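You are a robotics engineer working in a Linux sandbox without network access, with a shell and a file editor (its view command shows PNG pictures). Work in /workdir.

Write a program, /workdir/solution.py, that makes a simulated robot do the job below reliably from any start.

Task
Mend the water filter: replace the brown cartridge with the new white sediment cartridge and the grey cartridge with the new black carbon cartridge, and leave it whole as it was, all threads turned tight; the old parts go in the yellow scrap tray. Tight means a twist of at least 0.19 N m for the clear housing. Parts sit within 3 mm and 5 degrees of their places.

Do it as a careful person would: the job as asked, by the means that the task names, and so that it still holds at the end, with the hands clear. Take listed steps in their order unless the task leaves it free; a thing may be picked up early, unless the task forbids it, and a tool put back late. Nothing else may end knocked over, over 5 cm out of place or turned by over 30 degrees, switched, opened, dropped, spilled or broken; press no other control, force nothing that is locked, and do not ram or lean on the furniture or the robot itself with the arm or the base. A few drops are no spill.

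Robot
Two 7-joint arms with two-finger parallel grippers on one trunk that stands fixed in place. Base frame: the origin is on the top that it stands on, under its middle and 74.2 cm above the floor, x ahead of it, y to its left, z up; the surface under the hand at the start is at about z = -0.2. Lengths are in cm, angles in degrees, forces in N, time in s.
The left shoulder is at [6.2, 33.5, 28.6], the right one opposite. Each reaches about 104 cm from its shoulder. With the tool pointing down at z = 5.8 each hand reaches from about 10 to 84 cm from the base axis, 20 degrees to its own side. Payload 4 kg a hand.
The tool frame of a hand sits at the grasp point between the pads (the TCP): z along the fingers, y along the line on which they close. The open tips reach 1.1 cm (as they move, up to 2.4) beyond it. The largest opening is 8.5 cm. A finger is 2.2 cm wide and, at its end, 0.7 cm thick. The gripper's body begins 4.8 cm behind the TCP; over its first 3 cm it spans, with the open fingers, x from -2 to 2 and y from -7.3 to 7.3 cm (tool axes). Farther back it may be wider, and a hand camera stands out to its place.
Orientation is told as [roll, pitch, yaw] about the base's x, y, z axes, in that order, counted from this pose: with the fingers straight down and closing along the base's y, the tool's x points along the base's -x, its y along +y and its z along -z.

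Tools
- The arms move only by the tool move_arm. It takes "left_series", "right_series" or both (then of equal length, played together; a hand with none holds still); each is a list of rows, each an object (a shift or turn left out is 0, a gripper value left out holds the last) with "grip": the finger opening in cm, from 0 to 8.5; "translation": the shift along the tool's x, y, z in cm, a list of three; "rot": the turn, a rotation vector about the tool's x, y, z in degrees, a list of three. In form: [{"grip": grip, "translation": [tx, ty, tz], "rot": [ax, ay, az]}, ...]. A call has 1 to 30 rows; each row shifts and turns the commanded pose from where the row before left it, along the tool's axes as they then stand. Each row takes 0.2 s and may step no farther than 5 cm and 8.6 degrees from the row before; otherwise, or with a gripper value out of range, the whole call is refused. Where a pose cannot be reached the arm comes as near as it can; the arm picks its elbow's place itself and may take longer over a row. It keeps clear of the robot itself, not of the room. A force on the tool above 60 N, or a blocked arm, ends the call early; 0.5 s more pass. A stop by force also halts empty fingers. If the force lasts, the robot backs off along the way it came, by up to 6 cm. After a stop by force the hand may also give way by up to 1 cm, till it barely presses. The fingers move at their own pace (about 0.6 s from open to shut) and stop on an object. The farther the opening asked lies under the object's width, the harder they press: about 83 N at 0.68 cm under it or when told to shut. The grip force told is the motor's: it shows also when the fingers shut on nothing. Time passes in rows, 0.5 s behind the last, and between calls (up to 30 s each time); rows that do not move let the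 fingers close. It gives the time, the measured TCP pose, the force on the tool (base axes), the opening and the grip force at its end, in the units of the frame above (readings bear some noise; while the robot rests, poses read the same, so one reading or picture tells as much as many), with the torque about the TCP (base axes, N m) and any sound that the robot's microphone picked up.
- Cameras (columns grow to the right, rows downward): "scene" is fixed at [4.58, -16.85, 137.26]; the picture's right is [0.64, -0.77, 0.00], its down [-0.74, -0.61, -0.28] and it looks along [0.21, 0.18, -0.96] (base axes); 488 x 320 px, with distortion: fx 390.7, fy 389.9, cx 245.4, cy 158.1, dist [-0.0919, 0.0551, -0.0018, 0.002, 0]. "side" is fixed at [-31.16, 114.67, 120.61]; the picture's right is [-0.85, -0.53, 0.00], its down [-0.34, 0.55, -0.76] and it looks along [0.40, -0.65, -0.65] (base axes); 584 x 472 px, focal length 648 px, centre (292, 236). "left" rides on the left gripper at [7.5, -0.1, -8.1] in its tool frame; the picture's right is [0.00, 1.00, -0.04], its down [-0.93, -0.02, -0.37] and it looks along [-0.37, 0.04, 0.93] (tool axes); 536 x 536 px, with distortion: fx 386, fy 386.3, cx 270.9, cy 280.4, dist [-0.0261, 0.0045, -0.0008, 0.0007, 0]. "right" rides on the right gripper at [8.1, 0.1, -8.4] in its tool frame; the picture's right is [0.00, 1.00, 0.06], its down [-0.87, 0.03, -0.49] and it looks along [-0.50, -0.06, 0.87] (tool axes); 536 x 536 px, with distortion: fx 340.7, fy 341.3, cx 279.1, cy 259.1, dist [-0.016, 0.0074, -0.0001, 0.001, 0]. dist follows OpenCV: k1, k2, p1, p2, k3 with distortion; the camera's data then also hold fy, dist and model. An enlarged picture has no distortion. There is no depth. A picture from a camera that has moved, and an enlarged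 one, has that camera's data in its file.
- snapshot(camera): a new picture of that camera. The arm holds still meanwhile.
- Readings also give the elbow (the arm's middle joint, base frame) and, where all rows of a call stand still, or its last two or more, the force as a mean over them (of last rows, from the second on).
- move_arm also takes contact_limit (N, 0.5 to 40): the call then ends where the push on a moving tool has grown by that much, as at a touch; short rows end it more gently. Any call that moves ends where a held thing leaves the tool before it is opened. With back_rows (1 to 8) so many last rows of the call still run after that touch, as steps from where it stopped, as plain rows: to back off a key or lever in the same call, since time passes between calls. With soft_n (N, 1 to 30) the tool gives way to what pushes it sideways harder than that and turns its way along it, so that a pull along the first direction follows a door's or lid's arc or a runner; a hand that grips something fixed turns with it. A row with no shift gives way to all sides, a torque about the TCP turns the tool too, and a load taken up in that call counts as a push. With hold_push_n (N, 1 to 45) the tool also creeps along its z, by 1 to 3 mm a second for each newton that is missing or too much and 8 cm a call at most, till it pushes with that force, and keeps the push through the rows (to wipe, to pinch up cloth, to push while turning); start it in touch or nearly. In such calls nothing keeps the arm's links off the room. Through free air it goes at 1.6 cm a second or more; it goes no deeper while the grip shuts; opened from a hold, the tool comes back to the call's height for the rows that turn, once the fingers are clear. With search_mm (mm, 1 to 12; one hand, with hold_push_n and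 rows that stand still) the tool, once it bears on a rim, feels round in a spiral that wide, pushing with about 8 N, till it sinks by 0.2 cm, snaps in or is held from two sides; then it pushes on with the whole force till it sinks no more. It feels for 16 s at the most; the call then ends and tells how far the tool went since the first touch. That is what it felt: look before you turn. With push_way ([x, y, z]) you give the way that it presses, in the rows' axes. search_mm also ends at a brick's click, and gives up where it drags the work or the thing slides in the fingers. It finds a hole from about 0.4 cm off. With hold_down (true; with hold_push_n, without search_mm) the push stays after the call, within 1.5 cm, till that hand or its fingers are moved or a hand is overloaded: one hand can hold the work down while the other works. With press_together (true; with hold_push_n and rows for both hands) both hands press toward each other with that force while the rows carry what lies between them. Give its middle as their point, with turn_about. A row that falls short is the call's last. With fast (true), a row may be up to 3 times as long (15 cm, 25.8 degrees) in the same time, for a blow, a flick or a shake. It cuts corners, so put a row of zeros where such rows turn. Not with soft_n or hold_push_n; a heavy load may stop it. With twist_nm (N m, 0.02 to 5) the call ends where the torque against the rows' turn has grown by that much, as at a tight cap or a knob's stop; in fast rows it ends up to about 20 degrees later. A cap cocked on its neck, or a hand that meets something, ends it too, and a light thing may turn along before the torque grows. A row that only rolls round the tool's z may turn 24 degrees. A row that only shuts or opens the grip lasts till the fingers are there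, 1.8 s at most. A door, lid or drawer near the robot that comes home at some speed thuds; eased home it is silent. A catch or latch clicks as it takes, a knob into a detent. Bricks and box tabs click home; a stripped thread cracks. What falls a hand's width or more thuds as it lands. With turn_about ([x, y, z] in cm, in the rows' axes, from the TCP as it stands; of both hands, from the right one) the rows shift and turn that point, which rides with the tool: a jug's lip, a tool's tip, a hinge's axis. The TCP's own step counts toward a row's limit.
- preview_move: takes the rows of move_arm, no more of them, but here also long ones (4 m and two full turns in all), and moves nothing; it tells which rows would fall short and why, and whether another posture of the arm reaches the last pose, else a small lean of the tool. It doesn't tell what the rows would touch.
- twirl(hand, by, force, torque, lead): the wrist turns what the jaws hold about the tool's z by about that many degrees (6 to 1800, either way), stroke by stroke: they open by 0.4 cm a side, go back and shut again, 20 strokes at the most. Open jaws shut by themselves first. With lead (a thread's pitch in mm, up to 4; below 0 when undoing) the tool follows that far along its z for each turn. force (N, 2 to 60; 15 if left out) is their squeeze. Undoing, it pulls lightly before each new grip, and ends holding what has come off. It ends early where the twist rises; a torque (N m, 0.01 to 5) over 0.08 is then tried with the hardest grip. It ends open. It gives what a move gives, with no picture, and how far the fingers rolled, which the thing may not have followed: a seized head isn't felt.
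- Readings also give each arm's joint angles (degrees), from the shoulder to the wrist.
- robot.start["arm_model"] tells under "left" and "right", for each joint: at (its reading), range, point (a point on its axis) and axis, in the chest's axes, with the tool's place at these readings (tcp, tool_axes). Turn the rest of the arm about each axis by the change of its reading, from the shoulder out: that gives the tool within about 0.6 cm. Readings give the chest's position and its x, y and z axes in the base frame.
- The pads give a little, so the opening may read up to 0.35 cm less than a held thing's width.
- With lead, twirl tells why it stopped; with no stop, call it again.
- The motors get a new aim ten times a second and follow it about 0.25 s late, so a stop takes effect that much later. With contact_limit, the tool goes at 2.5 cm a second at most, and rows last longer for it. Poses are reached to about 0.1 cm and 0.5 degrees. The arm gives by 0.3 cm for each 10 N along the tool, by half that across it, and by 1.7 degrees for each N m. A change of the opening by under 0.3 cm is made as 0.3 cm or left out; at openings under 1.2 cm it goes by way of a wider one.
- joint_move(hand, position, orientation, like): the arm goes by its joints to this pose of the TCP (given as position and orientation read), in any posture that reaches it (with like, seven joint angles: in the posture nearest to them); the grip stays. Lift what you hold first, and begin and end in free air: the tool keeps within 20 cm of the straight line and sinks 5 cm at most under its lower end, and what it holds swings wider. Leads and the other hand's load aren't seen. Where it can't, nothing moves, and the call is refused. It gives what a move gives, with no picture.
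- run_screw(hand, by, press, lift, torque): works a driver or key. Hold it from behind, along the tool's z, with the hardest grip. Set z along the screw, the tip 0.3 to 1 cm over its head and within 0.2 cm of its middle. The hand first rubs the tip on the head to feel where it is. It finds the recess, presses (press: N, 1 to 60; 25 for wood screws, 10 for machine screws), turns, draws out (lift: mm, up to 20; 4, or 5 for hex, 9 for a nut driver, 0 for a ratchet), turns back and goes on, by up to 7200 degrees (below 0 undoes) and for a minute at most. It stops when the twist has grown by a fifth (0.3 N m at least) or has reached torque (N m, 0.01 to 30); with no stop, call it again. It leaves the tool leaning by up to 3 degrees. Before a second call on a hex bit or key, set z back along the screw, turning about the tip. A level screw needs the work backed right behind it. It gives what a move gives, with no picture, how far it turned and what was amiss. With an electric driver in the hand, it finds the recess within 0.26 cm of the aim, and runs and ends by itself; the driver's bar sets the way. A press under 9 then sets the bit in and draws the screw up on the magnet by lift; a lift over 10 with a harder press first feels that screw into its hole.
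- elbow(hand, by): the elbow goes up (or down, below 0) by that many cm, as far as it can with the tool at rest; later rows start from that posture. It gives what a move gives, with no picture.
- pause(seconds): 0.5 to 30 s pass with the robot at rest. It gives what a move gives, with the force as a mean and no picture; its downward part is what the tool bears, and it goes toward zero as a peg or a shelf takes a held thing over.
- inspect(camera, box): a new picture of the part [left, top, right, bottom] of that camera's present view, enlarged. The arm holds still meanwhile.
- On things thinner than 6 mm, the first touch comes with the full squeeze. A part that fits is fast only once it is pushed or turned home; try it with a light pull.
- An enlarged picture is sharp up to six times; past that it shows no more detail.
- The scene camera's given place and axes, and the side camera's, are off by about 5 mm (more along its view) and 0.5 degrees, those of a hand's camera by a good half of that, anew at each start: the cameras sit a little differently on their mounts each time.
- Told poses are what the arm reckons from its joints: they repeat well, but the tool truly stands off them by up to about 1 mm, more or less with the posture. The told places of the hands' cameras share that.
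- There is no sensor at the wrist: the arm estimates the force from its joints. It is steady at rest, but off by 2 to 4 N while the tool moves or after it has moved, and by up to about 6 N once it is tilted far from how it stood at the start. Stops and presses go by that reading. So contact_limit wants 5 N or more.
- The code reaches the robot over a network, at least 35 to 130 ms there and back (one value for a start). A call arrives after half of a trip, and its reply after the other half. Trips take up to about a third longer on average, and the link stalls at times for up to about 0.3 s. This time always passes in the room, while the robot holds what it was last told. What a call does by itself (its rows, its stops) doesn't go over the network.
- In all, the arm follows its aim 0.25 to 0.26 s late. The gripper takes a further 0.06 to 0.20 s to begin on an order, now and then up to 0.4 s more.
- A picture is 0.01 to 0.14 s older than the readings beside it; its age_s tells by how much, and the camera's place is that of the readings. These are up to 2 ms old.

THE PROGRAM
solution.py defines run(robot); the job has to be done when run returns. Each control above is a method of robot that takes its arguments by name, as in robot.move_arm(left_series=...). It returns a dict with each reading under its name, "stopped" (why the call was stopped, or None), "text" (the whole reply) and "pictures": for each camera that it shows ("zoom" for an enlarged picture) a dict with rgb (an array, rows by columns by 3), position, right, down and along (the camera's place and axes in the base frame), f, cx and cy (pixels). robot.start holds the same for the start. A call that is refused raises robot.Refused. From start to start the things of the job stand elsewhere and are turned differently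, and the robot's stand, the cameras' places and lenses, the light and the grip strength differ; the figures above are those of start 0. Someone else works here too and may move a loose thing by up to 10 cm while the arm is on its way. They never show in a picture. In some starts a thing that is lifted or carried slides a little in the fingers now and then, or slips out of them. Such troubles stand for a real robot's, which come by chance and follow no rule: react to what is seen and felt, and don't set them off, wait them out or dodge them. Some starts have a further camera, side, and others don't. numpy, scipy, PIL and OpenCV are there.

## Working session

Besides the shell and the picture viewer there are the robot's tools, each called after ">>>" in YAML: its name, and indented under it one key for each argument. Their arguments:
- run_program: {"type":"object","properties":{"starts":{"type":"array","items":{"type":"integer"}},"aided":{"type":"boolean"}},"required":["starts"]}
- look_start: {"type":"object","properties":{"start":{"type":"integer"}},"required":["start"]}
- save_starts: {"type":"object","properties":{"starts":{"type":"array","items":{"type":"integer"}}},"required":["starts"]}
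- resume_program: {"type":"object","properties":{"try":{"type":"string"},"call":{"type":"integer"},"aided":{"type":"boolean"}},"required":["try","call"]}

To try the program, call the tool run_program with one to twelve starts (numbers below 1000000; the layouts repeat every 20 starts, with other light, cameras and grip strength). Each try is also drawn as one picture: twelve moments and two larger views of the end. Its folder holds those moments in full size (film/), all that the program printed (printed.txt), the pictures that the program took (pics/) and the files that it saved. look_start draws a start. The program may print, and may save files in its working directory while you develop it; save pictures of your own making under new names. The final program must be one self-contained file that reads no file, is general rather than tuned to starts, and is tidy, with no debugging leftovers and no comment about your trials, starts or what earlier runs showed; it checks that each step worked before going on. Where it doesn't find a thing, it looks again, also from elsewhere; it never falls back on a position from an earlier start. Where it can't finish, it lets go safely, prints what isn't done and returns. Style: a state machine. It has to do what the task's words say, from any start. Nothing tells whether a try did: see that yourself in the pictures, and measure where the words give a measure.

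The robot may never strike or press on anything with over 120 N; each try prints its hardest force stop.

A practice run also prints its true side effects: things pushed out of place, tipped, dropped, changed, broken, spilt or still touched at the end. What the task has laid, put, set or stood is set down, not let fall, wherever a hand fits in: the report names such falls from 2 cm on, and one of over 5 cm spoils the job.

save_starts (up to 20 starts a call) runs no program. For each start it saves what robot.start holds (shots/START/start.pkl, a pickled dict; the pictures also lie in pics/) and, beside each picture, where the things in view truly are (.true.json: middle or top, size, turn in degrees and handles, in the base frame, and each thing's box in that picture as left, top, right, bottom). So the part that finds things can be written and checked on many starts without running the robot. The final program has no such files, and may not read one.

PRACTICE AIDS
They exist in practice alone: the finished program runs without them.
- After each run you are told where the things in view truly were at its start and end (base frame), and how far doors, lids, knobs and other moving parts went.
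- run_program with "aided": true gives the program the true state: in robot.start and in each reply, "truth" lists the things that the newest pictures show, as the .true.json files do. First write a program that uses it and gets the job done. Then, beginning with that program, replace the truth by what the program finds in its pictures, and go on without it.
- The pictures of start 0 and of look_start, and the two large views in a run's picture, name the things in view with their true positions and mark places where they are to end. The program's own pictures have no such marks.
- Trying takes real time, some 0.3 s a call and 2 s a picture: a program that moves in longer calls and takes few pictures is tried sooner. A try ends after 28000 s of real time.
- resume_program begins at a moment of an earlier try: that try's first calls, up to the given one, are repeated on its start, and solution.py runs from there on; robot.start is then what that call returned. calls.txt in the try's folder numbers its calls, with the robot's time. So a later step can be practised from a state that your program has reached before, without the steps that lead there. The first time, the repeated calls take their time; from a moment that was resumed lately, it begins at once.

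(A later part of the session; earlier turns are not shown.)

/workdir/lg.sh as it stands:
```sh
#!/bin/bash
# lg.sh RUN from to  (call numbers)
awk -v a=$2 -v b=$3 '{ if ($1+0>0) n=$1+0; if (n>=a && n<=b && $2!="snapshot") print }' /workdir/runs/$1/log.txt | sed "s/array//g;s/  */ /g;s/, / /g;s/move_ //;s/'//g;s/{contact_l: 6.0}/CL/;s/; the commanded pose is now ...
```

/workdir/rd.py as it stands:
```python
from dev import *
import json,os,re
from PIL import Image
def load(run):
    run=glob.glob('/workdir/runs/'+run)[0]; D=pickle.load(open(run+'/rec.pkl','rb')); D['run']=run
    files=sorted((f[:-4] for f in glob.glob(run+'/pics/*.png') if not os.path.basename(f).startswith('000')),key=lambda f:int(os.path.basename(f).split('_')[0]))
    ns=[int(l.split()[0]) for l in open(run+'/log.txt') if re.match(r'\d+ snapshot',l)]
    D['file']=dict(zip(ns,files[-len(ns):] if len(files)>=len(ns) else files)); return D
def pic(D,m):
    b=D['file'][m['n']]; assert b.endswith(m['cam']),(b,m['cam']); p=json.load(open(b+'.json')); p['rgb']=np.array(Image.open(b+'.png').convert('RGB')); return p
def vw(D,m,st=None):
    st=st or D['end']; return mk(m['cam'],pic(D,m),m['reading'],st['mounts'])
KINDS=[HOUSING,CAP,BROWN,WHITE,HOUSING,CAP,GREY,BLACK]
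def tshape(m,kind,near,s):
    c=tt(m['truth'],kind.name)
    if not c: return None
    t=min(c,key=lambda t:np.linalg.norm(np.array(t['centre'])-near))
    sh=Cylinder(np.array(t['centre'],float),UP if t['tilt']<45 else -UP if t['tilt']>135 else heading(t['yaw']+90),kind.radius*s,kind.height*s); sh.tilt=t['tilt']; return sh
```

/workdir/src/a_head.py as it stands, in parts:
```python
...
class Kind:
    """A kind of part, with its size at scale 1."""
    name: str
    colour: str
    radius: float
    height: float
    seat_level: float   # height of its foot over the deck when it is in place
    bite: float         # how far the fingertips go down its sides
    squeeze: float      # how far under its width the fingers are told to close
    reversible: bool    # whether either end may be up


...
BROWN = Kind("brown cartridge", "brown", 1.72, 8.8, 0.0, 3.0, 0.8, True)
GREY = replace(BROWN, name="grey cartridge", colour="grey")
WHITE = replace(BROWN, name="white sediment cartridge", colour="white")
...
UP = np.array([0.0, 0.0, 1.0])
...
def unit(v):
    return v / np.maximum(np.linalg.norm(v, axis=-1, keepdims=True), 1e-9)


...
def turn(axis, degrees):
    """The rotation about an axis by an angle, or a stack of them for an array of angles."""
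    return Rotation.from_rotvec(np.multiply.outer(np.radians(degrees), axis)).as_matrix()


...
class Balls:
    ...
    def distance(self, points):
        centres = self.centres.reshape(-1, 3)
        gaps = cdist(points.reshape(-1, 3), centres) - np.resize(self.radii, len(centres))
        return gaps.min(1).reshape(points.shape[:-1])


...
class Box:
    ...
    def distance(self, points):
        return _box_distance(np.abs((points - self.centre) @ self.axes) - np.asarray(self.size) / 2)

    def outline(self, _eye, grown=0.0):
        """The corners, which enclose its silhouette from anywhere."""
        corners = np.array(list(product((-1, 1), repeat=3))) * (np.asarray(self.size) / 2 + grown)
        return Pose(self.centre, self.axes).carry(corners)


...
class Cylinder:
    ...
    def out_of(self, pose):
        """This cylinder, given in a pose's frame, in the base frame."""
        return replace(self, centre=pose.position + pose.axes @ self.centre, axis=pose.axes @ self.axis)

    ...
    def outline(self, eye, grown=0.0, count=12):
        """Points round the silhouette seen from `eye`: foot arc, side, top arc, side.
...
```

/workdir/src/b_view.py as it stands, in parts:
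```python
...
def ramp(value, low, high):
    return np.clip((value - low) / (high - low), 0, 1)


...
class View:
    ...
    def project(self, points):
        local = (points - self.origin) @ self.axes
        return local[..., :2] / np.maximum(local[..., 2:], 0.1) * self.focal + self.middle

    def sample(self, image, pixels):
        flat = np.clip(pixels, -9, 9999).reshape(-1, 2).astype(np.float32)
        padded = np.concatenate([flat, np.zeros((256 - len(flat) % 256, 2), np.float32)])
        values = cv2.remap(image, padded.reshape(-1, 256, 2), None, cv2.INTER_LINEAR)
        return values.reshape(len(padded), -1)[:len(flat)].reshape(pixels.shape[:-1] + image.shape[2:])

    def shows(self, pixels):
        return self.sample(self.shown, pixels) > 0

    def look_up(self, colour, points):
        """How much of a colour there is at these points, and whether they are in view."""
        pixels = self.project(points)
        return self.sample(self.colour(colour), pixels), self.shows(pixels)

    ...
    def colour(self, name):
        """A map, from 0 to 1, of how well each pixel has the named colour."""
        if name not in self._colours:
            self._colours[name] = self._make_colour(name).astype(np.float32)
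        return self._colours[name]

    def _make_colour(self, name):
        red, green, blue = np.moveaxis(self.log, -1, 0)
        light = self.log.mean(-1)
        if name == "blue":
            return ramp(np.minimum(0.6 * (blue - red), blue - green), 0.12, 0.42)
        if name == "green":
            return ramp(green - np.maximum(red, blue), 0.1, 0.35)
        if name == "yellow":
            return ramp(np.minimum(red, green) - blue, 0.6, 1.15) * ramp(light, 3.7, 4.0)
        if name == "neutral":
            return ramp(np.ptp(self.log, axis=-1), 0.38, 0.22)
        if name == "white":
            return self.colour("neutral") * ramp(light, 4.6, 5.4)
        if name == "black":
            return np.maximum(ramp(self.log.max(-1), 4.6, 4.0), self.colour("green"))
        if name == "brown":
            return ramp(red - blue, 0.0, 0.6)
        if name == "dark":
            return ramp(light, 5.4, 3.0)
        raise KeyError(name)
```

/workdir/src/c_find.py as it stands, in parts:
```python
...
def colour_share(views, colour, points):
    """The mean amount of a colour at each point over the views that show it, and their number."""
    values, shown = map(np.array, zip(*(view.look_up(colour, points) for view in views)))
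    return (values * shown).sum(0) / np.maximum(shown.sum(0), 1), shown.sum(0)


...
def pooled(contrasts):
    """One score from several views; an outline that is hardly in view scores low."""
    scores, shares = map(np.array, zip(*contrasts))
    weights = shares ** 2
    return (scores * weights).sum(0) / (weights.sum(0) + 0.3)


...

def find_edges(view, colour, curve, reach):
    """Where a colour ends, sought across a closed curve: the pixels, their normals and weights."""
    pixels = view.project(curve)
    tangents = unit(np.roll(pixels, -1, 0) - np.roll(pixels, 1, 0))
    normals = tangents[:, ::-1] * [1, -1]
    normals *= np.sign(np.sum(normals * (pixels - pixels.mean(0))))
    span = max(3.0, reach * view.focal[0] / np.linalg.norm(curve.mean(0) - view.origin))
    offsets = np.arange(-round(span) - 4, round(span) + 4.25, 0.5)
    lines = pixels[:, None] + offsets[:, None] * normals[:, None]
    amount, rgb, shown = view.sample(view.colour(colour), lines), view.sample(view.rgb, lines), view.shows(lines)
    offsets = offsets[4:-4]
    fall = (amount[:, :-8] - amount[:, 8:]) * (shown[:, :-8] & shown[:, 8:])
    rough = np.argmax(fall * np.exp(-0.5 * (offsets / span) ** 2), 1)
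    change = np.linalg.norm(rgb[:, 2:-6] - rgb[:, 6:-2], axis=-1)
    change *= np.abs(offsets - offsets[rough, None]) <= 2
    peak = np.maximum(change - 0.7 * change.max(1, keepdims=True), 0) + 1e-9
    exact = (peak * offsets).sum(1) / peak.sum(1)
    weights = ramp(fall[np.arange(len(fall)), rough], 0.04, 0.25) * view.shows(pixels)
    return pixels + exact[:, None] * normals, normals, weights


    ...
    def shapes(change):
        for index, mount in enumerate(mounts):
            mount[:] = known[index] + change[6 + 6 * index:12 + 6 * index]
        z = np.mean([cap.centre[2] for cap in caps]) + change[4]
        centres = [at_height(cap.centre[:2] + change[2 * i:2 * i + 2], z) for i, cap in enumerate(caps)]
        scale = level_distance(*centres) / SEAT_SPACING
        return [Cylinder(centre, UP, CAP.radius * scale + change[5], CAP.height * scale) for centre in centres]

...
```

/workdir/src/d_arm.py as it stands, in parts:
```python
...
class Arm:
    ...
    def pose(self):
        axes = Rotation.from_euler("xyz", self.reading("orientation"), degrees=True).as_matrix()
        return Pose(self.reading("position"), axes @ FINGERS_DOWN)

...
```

View /workdir/view/a.png

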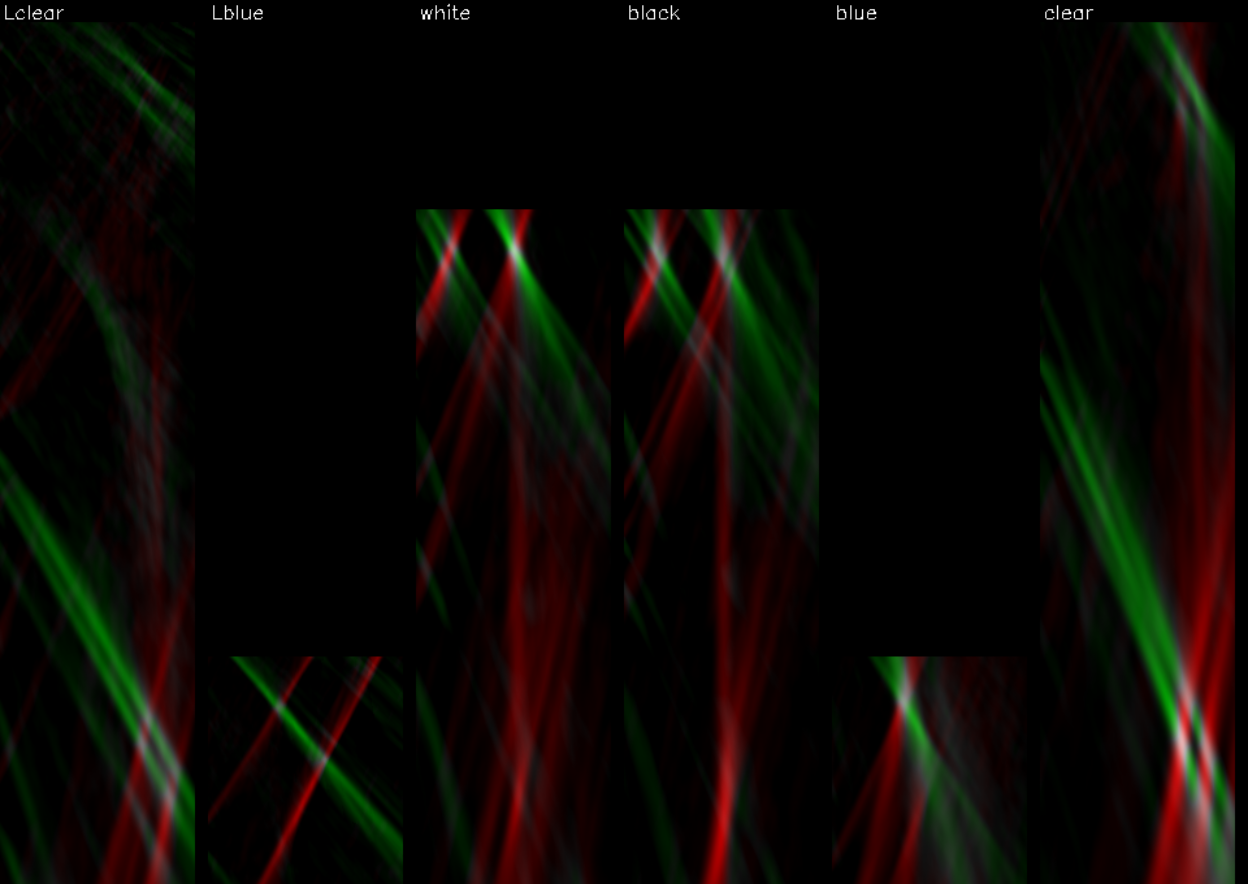

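```bash
cd /workdir && ./lg.sh 014_start0 422 472 200 | grep -v " l 1 " | cut -c1-200 | head -40; echo; ./lg.sh 015_start3 110 140 330 | head -30
```

```text
423 t960 l 10 CL [37.29 7.79 15.24] [0.2 0.4 -72.2] F [-0.1 1.0 0.7] Tz 0.36 w 7.72 g 0 j3 1 j7 -147 
425 t968 l 29 {twist_nm: 0.3} [37.39 7.91 15.16] [0.1 0.0 143.7] F [5.1 9.2 -0.6] Tz 0.25 w 5.24 g 82 j3 -37 j7 -24 
427 t973 l 8 [37.23 7.73 15.2] [0.2 0.2 -72.1] F [-0.7 -0.3 -0.5] Tz 0.24 w 6.8 g 0 j3 52 j7 -117 
430 t983 l 29 {twist_nm: 0.3} [37.58 7.82 15.27] [0.0 0.0 143.8] F [5.7 -0.1 0.5] Tz 0.39 w 5.36 g 82 j3 13 j7 5 
432 t987 l 8 [37.19 7.88 15.27] [-0.2 0.1 -72.1] F [-0.8 0.6 -0.2] Tz 0.17 w 6.8 g 0 j3 52 j7 -117 
435 t997 l 29 {twist_nm: 0.3} [37.59 7.85 15.25] [0.3 0.1 144.1] F [5.1 -0.8 0.4] Tz 0.17 w 5.32 g 66 j3 13 j7 5 
437 t1001 l 8 [37.29 7.82 15.18] [0.3 -0.2 -72.3] F [0.0 0.6 0.5] Tz 0.06 w 6.8 g 0 j3 53 j7 -116 
440 t1009 l 29 {twist_nm: 0.3} [37.63 7.89 15.32] [0.0 0.0 -128.3] F [1.2 1.7 0.1] Tz 0.32 w 5.28 g 82 j3 38 j7 -69 stopped in row 13 (left hand): the torque grew by the amount asked 
441 t1015 l 30 {twist_nm: 0.6} [37.66 7.85 15.27] [0.0 -0.1 -172.8] F [0.0 0.2 -0.5] Tz 0.27 w 5.28 g 81 j3 25 j7 -32 
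442 t1022 l 29 {twist_nm: 0.6} [37.65 7.83 15.23] [0.1 -0.2 144.1] F [1.9 -2.0 -3.5] Tz 0.21 w 5.28 g 82 j3 14 j7 5 
444 t1026 l 8 [37.61 7.9 15.29] [0.3 -0.1 -72.4] F [-0.1 -0.2 0.3] Tz 0.25 w 6.84 g 0 j3 53 j7 -116 
447 t1035 l 30 {twist_nm: 0.6} [37.64 7.86 15.42] [0.1 0.0 -117.3] F [3.5 0.8 0.1] Tz 0.3 w 5.36 g 81 j3 41 j7 -79 
448 t1042 l 30 {twist_nm: 0.6} [37.64 7.84 15.39] [0.1 0.0 -162.3] F [5.8 1.8 0.3] Tz 0.43 w 5.36 g 82 j3 28 j7 -41 
449 t1048 l 30 {twist_nm: 0.6} [37.61 7.82 15.36] [0.0 0.1 152.8] F [6.0 2.3 0.8] Tz 0.46 w 5.36 g 81 j3 17 j7 -2 
450 t1050 l 6 {twist_nm: 0.6} [37.61 7.82 15.36] [0.0 0.1 143.8] F [7.0 1.5 -0.3] Tz 0.3 w 5.36 g 82 j3 15 j7 6 
452 t1055 l 8 [37.27 7.79 15.35] [-0.1 -0.2 -72.3] F [0.3 0.4 -0.4] Tz 0.19 w 6.8 g 0 j3 54 j7 -116 
455 t1064 l 30 {twist_nm: 0.6} [37.66 7.96 15.45] [0.2 0.3 -117.2] F [5.9 1.8 0.3] Tz 0.1 w 5.28 g 82 j3 41 j7 -79 
456 t1071 l 30 {twist_nm: 0.6} [37.7 7.93 15.41] [0.1 0.2 -148.0] F [0.8 0.3 0.5] Tz 0.34 w 5.28 g 81 j3 32 j7 -53 stopped in row 23 (left hand): the torque grew by the amount asked 
458 t1073 l 3 [37.66 7.89 21.16] [0.2 0.3 -148.0] F [-0.7 0.4 -1.0] Tz 0.05 w 6.84 g 0 j3 34 j7 -57 
SETBACK the housing stopped without being tight
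== RECOVER (clear housing -1) fitter left real 1974 cpu 16
== TIGHTEN (clear housing -1) fitter left real 1974 cpu 16
460 t1076 joint l 0 [37.21 7.81 21.12] [0.0 -0.1 -171.9] F [0.2 -0.6 -0.6] Tz 0.21 w 7.72 g 0 j3 0 j7 -47 
462 t1082 joint l 0 [37.24 7.85 21.1] [0.3 0.0 -71.9] F [0.7 0.4 -0.3] Tz 0.18 w 7.72 g 0 j3 2 j7 -146 
 SEE filter moved [ 0.35 -0.1 0. ] ERR [([-0.02 -0.15 0. ]) ([-0.02 -0.15 0. ])]
466 t1087 l 10 CL [37.63 7.72 15.2] [0.1 0.0 -72.3] F [0.3 -0.5 -0.2] Tz 0.27 w 7.72 g 0 j3 2 j7 -145 
468 t1090 l 29 {twist_nm: 0.3} [37.7 7.75 15.27] [0.2 0.0 -72.3] F [0.9 -0.5 -0.1] Tz 0.37 w 5.24 g 82 j3 0 j7 -146 stopped in row 2 (left hand): the torque grew by the amount asked 
469 t1091 l 30 {twist_nm: 0.6} [37.7 7.75 15.27] [0.2 0.0 -72.3] F [0.7 -0.7 -0.1] Tz 0.36 w 5.24 g 81 j3 0 j7 -146 stopped in row 3 (left hand): the torque grew by the amount asked 
471 t1093 l 3 [37.67 7.76 21.2] [0.2 -0.1 -72.3] F [1.0 1.1 0.7] Tz 0.14 w 6.8 g 0 j3 1 j7 -146 
SETBACK the housing stopped without being tight
== RECOVER (clear housing -1) fitter left real 2030 cpu 17
== TIGHTEN (clear housing -1) fitter left real 2030 cpu 17

110 t158 r 1 [36.89 -0.58 17.22] [0.0 -0.5 -62.4] F [-0.5 0.9 -0.3] Tz -0.05 w 5.36 g 72 j3 -72 j7 29 
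111 t161 r 19 CL [36.74 -0.61 16.05] [-0.1 -0.5 -62.3] F [-3.8 -0.4 2.3] Tz -0.09 w 5.36 g 89 j3 -71 j7 28 stopped in row 9 (right hand): the force on the tool changed by as much as was asked; the commanded pose now lies on the rows line as far along as the tool got 
 TRU touch [-0.01 -0.01 0.65] -76.0 0 deck [38.07 -4.95 4.19]
114 t163 r 5 {hold_push: 8} [36.32 -0.68 16.03] [-0.2 -0.6 -102.1] F [-11.0 -5.1 6.0] Tz 0.02 w 5.36 g 89 j3 -60 j7 -5 
 TRU fwd [-0.01 -0.01 0.65] -116.0 0 deck [38.07 -4.95 4.19]
117 t165 r 7 {hold_push: 8} [36.87 -0.51 16.06] [-0.2 -0.7 -52.7] F [-0.7 -0.9 5.8] Tz 0.0 w 5.36 g 88 j3 -70 j7 38 
 TRU turn [ 0.09 -0.01 0.65] -67.0 0 deck [38.07 -4.95 4.19]
120 t167 r 1 [36.86 -0.5 16.08] [-0.2 -0.7 -52.7] F [0.2 0.8 -0.3] Tz 0.03 w 6.8 g 0 j3 -70 j7 38 
 TRU open [-0.01 -0.01 0.65] -67.0 0 deck [38.07 -4.95 4.19]
123 t168 r 1 [36.86 -0.5 16.09] [-0.2 -0.7 -52.7] F [-0.1 1.1 -0.4] Tz 0.03 w 5.36 g 73 j3 -70 j7 38 
124 t171 r 10 CL [36.9 -0.57 17.71] [-0.2 -0.5 -52.7] F [-0.8 1.7 -0.7] Tz -0.21 w 5.36 g 73 j3 -71 j7 39 
 TRU up [ 0.09 -0.01 2.35] -67.0 0 deck [38.07 -4.95 4.19]
 SEE load clear housing moved [0. 0. 0.] 0.0 ERR [ 0.01 -0.06 0.73] tilt 0
TRY 0.35 search
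128 t172 r 1 [37.13 -0.48 17.1] [0.3 -0.7 -52.7] F [-0.6 0.5 -1.6] Tz -0.11 w 5.36 g 73 j3 -70 j7 39 
129 t174 r 19 CL [37.17 -0.43 16.36] [-0.2 -0.6 -52.7] F [-0.6 -0.1 0.7] Tz -0.05 w 5.36 g 73 j3 -70 j7 39 stopped in row 10 (right hand): the force on the tool changed by as much as was asked; the commanded pose now lies on the rows line as far along as the tool got 
 TRU touch [0.49 0.09 0.95] -67.0 0 deck [37.97 -4.95 4.19]
132 t186 r 4 {hold_push: 8 search_mm: 4} [36.76 -0.58 16.09] [0.0 -0.8 -52.7] F [0.2 -0.4 0.5] Tz -0.16 w 5.36 g 73 j3 -69 j7 39 stopped in row 4 (right hand): it sank and bears again or is held from two sides [the right tool went since the first touch: [-0.46 -0.15 -0.23]]
 TRU search [ 0.09 -0.11 0.65] -67.0 0 deck [37.97 -4.95 4.19]
135 t187 r 1 [36.76 -0.57 16.1] [0.0 -0.8 -52.7] F [0.3 0.3 0.5] Tz -0.17 w 6.8 g 0 j3 -69 j7 39 
 TRU open [ 0.09 -0.11 0.65] -67.0 0 deck [37.97 -4.95 4.19]
138 t189 r 1 [36.75 -0.58 16.13] [0.0 -0.8 -52.7] F [0.2 -0.3 2.9] Tz -0.16 w 5.36 g 88 j3 -69 j7 39 
139 t190 r 10 CL [36.74 -0.54 16.17] [0.1 -0.7 -52.7] F [-1.5 0.7 -0.9] Tz -0.12 w 5.36 g 89 j3 -69 j7 39 stopped in row 3 (right hand): the force on the tool changed by as much as was asked; the commanded pose now lies on the rows line as far along as the tool got 
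140 t192 r 5 [36.85 -0.32 16.23] [0.4 -0.8 -13.1] F [3.0 5.3 -0.2] Tz -0.13 w 5.36 g 89 j3 -77 j7 73 
```

```bash
cd /workdir && python3 - <<'E'
p='src/a_head.py'; s=open(p).read()
old=s[s.index("    seat_level: float"):s.index('GREY = replace')]
new='''    rims: tuple         # its circular edges, as shares of its height and of its radius
    seat_level: float   # height of its foot over the deck when it is in place
    bite: float         # how far the fingertips go down its sides
    reversible: bool    # whether either end may be up


HOUSING = Kind("clear housing", "any", 2.65, 11.7, ((0, 1), (0.11, 1.03), (0.115, 0.9), (1, 0.99)), 0.0, 4.3, False)
CAP = Kind("blue end cap", "blue", 1.46, 1.9, ((0, 1), (0, 0.42), (1, 0.91)), 8.8, 1.55, False)
BROWN = Kind("brown cartridge", "brown", 1.72, 8.8, ((0, 1), (0, 0.41), (1, 1), (1, 0.41)), 0.0, 4.8, True)
'''
s=s.replace(old,new).replace('name="grey cartridge", colour="grey"','name="grey cartridge", colour="any"')
open(p,'w').write(s)

p='src/b_view.py'; s=open(p).read()
s=s.replace('''        if name == "dark":
            return ramp(light, 5.4, 3.0)
        raise KeyError(name)
''','''        return 0.5 + cv2.GaussianBlur(np.sum(self.edges(1) ** 2, -1) * self.shown, (0, 0), 12)
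''')
s=s.replace('''A map, from 0 to 1, of how well each pixel has the named colour."""''','''A map, from 0 to 1, of how well each pixel has the named colour; "any" favours places with edges."""''')
open(p,'w').write(s)

p='src/c_find.py'; s=open(p).read()
s=s.replace('''def find_edges(view''','''def edge_match(view, kind, shapes, blur, count):
    """How well the sides and rims of a stack of parts lie on a picture's edges, and the share of them in view."""
    centre, axis = (np.float32(v @ view.axes)[:, None] for v in (shapes.centre - view.origin, shapes.axis))
    radius, height = float(shapes.radius), float(shapes.height)
    rise = -np.sum(centre * axis, -1, keepdims=True)
    across = 1e-4 - centre - rise * axis
    facing = unit(across)
    sideways = np.cross(axis, facing)
    grazing = np.minimum(radius / np.linalg.norm(across, axis=-1, keepdims=True), 0.999)
    angle = np.linspace(0, 2 * np.pi, count, endpoint=False, dtype=np.float32)[:, None]
    outward, around = (np.cos(a) * facing + np.sin(a) * sideways for a in (angle, angle + np.pi / 2))
    lines = []
    for level, size in kind.rims:
        visible = (0 < level < 1) | (rise * (2 * level - 1) > height / 2) | ((size > 0.8) & (np.cos(angle) > grazing))
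        lines.append((centre + (level - 0.5) * height * axis + size * radius * outward, around * visible))
    run = np.linspace(-0.4, 0.4, 1 + round(count * height / radius / 10), dtype=np.float32)[:, None]
    for side in (-1, 1):
        points = centre + run * height * axis + radius * (grazing * facing + side * np.sqrt(1 - grazing ** 2) * sideways)
        lines.append((points, np.broadcast_to(axis, points.shape)))
    points, tangents = (np.concatenate(column, 1) for column in zip(*lines))
    rays = points[..., :2] / np.maximum(points[..., 2:], 0.1)
    x, y = np.moveaxis(tangents[..., :2] - rays * tangents[..., 2:], -1, 0)
    pixels, length = rays * np.float32(view.focal) + np.float32(view.middle), np.hypot(x, y) + 1e-6
    spread = min(round(blur * view.focal[0] / np.median(np.linalg.norm(centre, axis=-1))), 6)
    edges, shown = view.sample(view.edges(spread), pixels), view.shows(pixels)
    match = (edges[..., 0] * (y * y - x * x) - edges[..., 1] * 2 * x * y) / length
    in_view = (length * shown).sum(1)
    return (match * shown).sum(1) / (in_view + 1e-3), in_view / length.sum(1)


def likeness(views, kind, shapes, blur, count=12):
    """How much each pose of a stack looks like a part of this kind, from 0 to about 1."""
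    matches = np.zeros((len(views), 2, len(shapes.centre)))
    for match, view in zip(matches, views):
        near = np.flatnonzero(np.abs(view.project(shapes.centre) / view.middle - 1).max(1) < 1.2)
        for chunk in np.array_split(near, 1 + len(near) // 4000) if len(near) else ():
            some = replace(shapes, centre=shapes.centre[chunk], axis=shapes.axis[chunk])
            amount, shown = view.look_up(kind.colour, some.outline(view.origin, -0.5, 2))
            match[:, chunk] = edge_match(view, kind, some, blur, count)
            match[0, chunk] *= ramp((amount * shown).sum(1) / np.maximum(shown.sum(1), 1), 0.05, 0.45)
    return pooled(matches)


def refine(views, kind, shape, shifts, tilts, start_blur=0.3):
    """The best pose near a given one, and its likeness.

    The rows of `shifts` and `tilts` span how far the centre and the axis are expected to be off.
    """
    spans = np.array([[*shift, 0, 0, 0] for shift in shifts] + [[0, 0, 0, *tilt] for tilt in tilts])
    random = np.random.default_rng(0)

    def poses(changes):
        offsets = changes @ spans
        return replace(shape, centre=shape.centre + offsets[..., :3], axis=unit(shape.axis + offsets[..., 3:]))

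    change, spread = np.zeros(len(spans)), np.eye(len(spans))
    for blur in np.geomspace(start_blur, 0.05, 10):
        trials = random.multivariate_normal(change, spread, 50 * len(spans))
        scores = likeness(views, kind, poses(trials), blur, 24) - 0.004 * np.sum(trials ** 2, 1)
        best = trials[np.argsort(-scores)[:len(trials) // 8]]
        change, spread = best.mean(0), np.cov(best.T) + 0.15 * spread
    return float(likeness(views, kind, poses(change[None]), 0.06, 24)[0]), poses(change)


def resting_axes(kind):
    """The ways in which a part may stand or lie."""
    lying = turn(UP, np.arange(0, 180, 12))[..., 0]
    axes = np.vstack([UP, lying])
    return axes if kind.reversible else np.vstack([axes, -axes])


def find_part(views, kind, model, ground, taken, most=10):
    """The likeliest pose of a part that rests on one of the ground points, clear of all that is `taken`."""
    def free(shapes):
        span = max(model.height / 2 - model.radius, 0)
        cores = shapes.centre[..., None, :] + shapes.axis[..., None, :] * np.array([[-span], [0], [span]])
        return np.min([thing.distance(cores) for thing in taken], axis=(0, -1)) > 0.5 * min(model.radius, model.height / 2)

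    centres, axes, promising = [], [], {}
    for axis in resting_axes(kind):
        rise = round(replace(model, axis=axis).rise, 2)
        if rise not in promising:
            points = ground + UP * rise
            points = points[np.min([thing.distance(points) for thing in taken], 0) > 0.5]
            share, seen = colour_share(views, kind.colour, points)
            promising[rise] = points[np.argsort(-share * np.minimum(seen, 2))]
        centres.append(promising[rise][:2000 if axis[2] == 0 else 12000])
        axes.append(np.tile(axis, (len(centres[-1]), 1)))
    stack = replace(model, centre=np.concatenate(centres), axis=np.concatenate(axes))
    scores = likeness(views, kind, stack, 0.3, 10)
    best = (0.0, None)
    for _ in range(most):
        index = int(np.argmax(scores))
        guess = replace(model, centre=stack.centre[index], axis=stack.axis[index])
        scores[(np.linalg.norm(stack.centre - guess.centre, axis=1) < 2.5) & (stack.axis @ guess.axis > 0.8)] = -1
        tilts = [] if guess.upright else [0.2 * UP, 0.1 * np.cross(UP, guess.axis)]
        score, shape = refine(views, kind, guess, 0.5 * np.eye(3), tilts)
        if score > best[0] and free(shape):
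            best = (score, shape)
    return best


def find_edges(view''')
open(p,'w').write(s)
E
cat > t9.py <<'E'
from rd import *
D=load('014_start0'); s=D['end']['scale']
for r in D['rec']:
    if r['what']=='track':
        k=KINDS[r['part']]; V=[vw(D,m) for m in r['views']]; old=Cylinder(**r['state']['parts'][r['part']][1]); tr=tshape(r['views'][-1],k,old.centre,s)
        t=time.time(); out=[]
        for off in ((0,0,0),(0.6,-0.5,0.3),(3,1,0)):
            sc,sh=refine(V,k,replace(old,centre=old.centre+off),np.diag([.5,.5,.3]),[]); out.append((round(sc,2),sh.centre-tr.centre))
        print('track',k.name[:8],*out,'%.1fs'%(time.time()-t))
    if r['what']=='load':
        m=r['views'][0]; i,l=r['state']['loads'][m['cam']]; k=KINDS[i]; v=vw(D,m); old=Cylinder(**l).out_of(v.pose); tr=tshape(m,k,old.centre,s); x=v.pose.axes[:,0]; out=[]
        for off in (0,1,2):
            sc,sh=refine([v],k,replace(old,centre=old.centre-UP*off),[.15*x,.6*UP],[.02*x]); out.append((round(sc,2),(sh.centre-tr.centre)@v.pose.axes[:,[0,2]],round(float(np.degrees(sh.axis@x)),1)))
        print('load',k.name[:8],(old.centre-tr.centre)@v.pose.axes,*out)
E
python3 t9.py | sed 's/array//g'
```

```text
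load clear ho [-0.05 -0.04  0.54] (0.26, ([-0.03,  0.15]), -0.1) (0.26, ([-0.03,  0.15]), -0.1) (0.25, ([-0.09,  0.22]), -0.3)
load clear ho [ 0.07 -0.06  0.58] (0.26, ([0.  , 0.15]), -0.1) (0.27, ([-0.  ,  0.15]), 0.0) (0.24, ([0.02, 0.67]), 0.9)
load blue end [-0.04 -0.06 -0.02] (0.4, ([-0.08,  0.04]), -0.9) (0.4, ([-0.1 ,  0.06]), -0.9) (0.4, ([-0.1 ,  0.07]), -1.0)
load blue end [0.02 0.01 0.02] (0.37, ([-0.09,  0.14]), -0.8) (0.36, ([-0.21,  0.3 ]), -0.5) (0.18, ([-0.06,  2.32]), -0.3)
load brown ca [ 0.02 -0.1   0.1 ] (0.44, ([-0.06,  0.06]), 0.1) (0.44, ([-0.06,  0.07]), 0.1) (0.44, ([-0.07,  0.09]), -0.0)Traceback (most recent call last):
  File "/workdir/t9.py", line 5, in <module>
    k=KINDS[r['part']]; V=[vw(D,m) for m in r['views']]; old=Cylinder(**r['state']['parts'][r['part']][1]); tr=tshape(r['views'][-1],k,old.centre,s)
                                                             ~~~~~~~~^^^^^^^^^^^^^^^^^^^^^^^^^^^^^^^^^^^^^
TypeError: Cylinder.__init__() got an unexpected keyword argument 'tilt'
```

```bash
cd /workdir && echo "def cyl(d): return None if d is None else Cylinder(d['centre'],d['axis'],d['radius'],d['height'])" >> rd.py && sed -i 's/Cylinder(\*\*/cyl(/g' t9.py && python3 t9.py | sed 's/array//g'
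```

```text
load clear ho [-0.05 -0.04  0.54] (0.26, ([-0.03,  0.15]), -0.1) (0.26, ([-0.03,  0.15]), -0.1) (0.25, ([-0.09,  0.22]), -0.3)
load clear ho [ 0.07 -0.06  0.58] (0.26, ([0.  , 0.15]), -0.1) (0.27, ([-0.  ,  0.15]), 0.0) (0.24, ([0.02, 0.67]), 0.9)
load blue end [-0.04 -0.06 -0.02] (0.4, ([-0.08,  0.04]), -0.9) (0.4, ([-0.1 ,  0.06]), -0.9) (0.4, ([-0.1 ,  0.07]), -1.0)
load blue end [0.02 0.01 0.02] (0.37, ([-0.09,  0.14]), -0.8) (0.36, ([-0.21,  0.3 ]), -0.5) (0.18, ([-0.06,  2.32]), -0.3)
load brown ca [ 0.02 -0.1   0.1 ] (0.44, ([-0.06,  0.06]), 0.1) (0.44, ([-0.06,  0.07]), 0.1) (0.44, ([-0.07,  0.09]), -0.0)
track white se (0.56, ([-0.07,  0.04,  0.07])) (0.56, ([-0.07,  0.04,  0.07])) (0.02, ([2.27, 0.63, 0.11])) 0.3s
load white se [ 0.06 -0.02  0.04] (0.37, ([-0.05,  0.  ]), 0.2) (0.37, ([-0.06,  0.01]), 0.2) (0.37, ([-0.08,  0.04]), 0.0)
load grey car [-0.01  0.05 -2.  ] (0.42, ([ 0.03, -0.33]), 0.4) (0.42, ([-0.04, -0.21]), 0.0) (0.42, ([-0.04, -0.2 ]), 0.0)
track black ca (0.55, ([0.  , 0.08, 0.12])) (0.55, ([0.  , 0.08, 0.14])) (0.02, ([2.77, 1.17, 0.09])) 0.3s
load black ca [-0.09 -0.03 -0.01] (0.44, ([-0.06, -0.01]), -0.0) (0.43, ([-0.07,  0.02]), -0.2) (0.43, ([-0.08,  0.02]), -0.2)
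track blue end (0.5, ([-0.07,  0.07, -0.03])) (0.5, ([-0.06,  0.07, -0.02])) (0.02, ([ 3.68,  0.86, -0.11])) 0.3s
load blue end [ 0.04 -0.1   0.01] (0.35, ([-0.09,  0.1 ]), -0.9) (0.35, ([-0.1 ,  0.12]), -0.9) (0.17, ([-0.02,  2.27]), -1.0)
track blue end (0.52, ([-0.09, -0.02,  0.02])) (0.52, ([-0.09, -0.01,  0.02])) (0.0, ([2.96, 0.67, 0.03])) 0.3s
load blue end [ 0.02 -0.08  0.07] (0.39, ([-0.1,  0.1]), -0.7) (0.39, ([-0.09,  0.1 ]), -1.0) (0.12, ([-0.03,  2.18]), -0.2)
track clear ho (0.43, ([ 0.03,  0.06, -0.16])) (0.44, ([ 0.04,  0.05, -0.11])) (0.1, ([0.97, 0.48, 0.2 ])) 0.3s
load clear ho [-0.02  0.04  0.06] (0.21, ([-0.13,  0.75]), 2.3) (0.22, ([-0.13,  0.77]), 2.6) (0.22, ([-0.13,  0.81]), 2.8)
track clear ho (0.44, ([ 0.02, -0.07, -0.21])) (0.44, ([ 0.02, -0.07, -0.18])) (0.42, ([ 0.06, -0.04,  0.14])) 0.3s
load clear ho [0.02 0.03 0.03] (0.28, ([-0.07,  0.18]), 0.0) (0.28, ([-0.08,  0.2 ]), -0.0) (0.28, ([-0.08,  0.21]), -0.1)
track clear ho (0.44, ([-0.02, -0.01, -0.17])) (0.45, ([-0.01, -0.02, -0.05])) (0.08, ([1.08, 0.54, 0.03])) 0.3s
load clear ho [ 0.05 -0.05 -0.07] (0.25, ([-0.05,  0.26]), 0.1) (0.25, ([-0.07,  0.29]), 0.1) (0.25, ([-0.09,  0.31]), 0.1)
```

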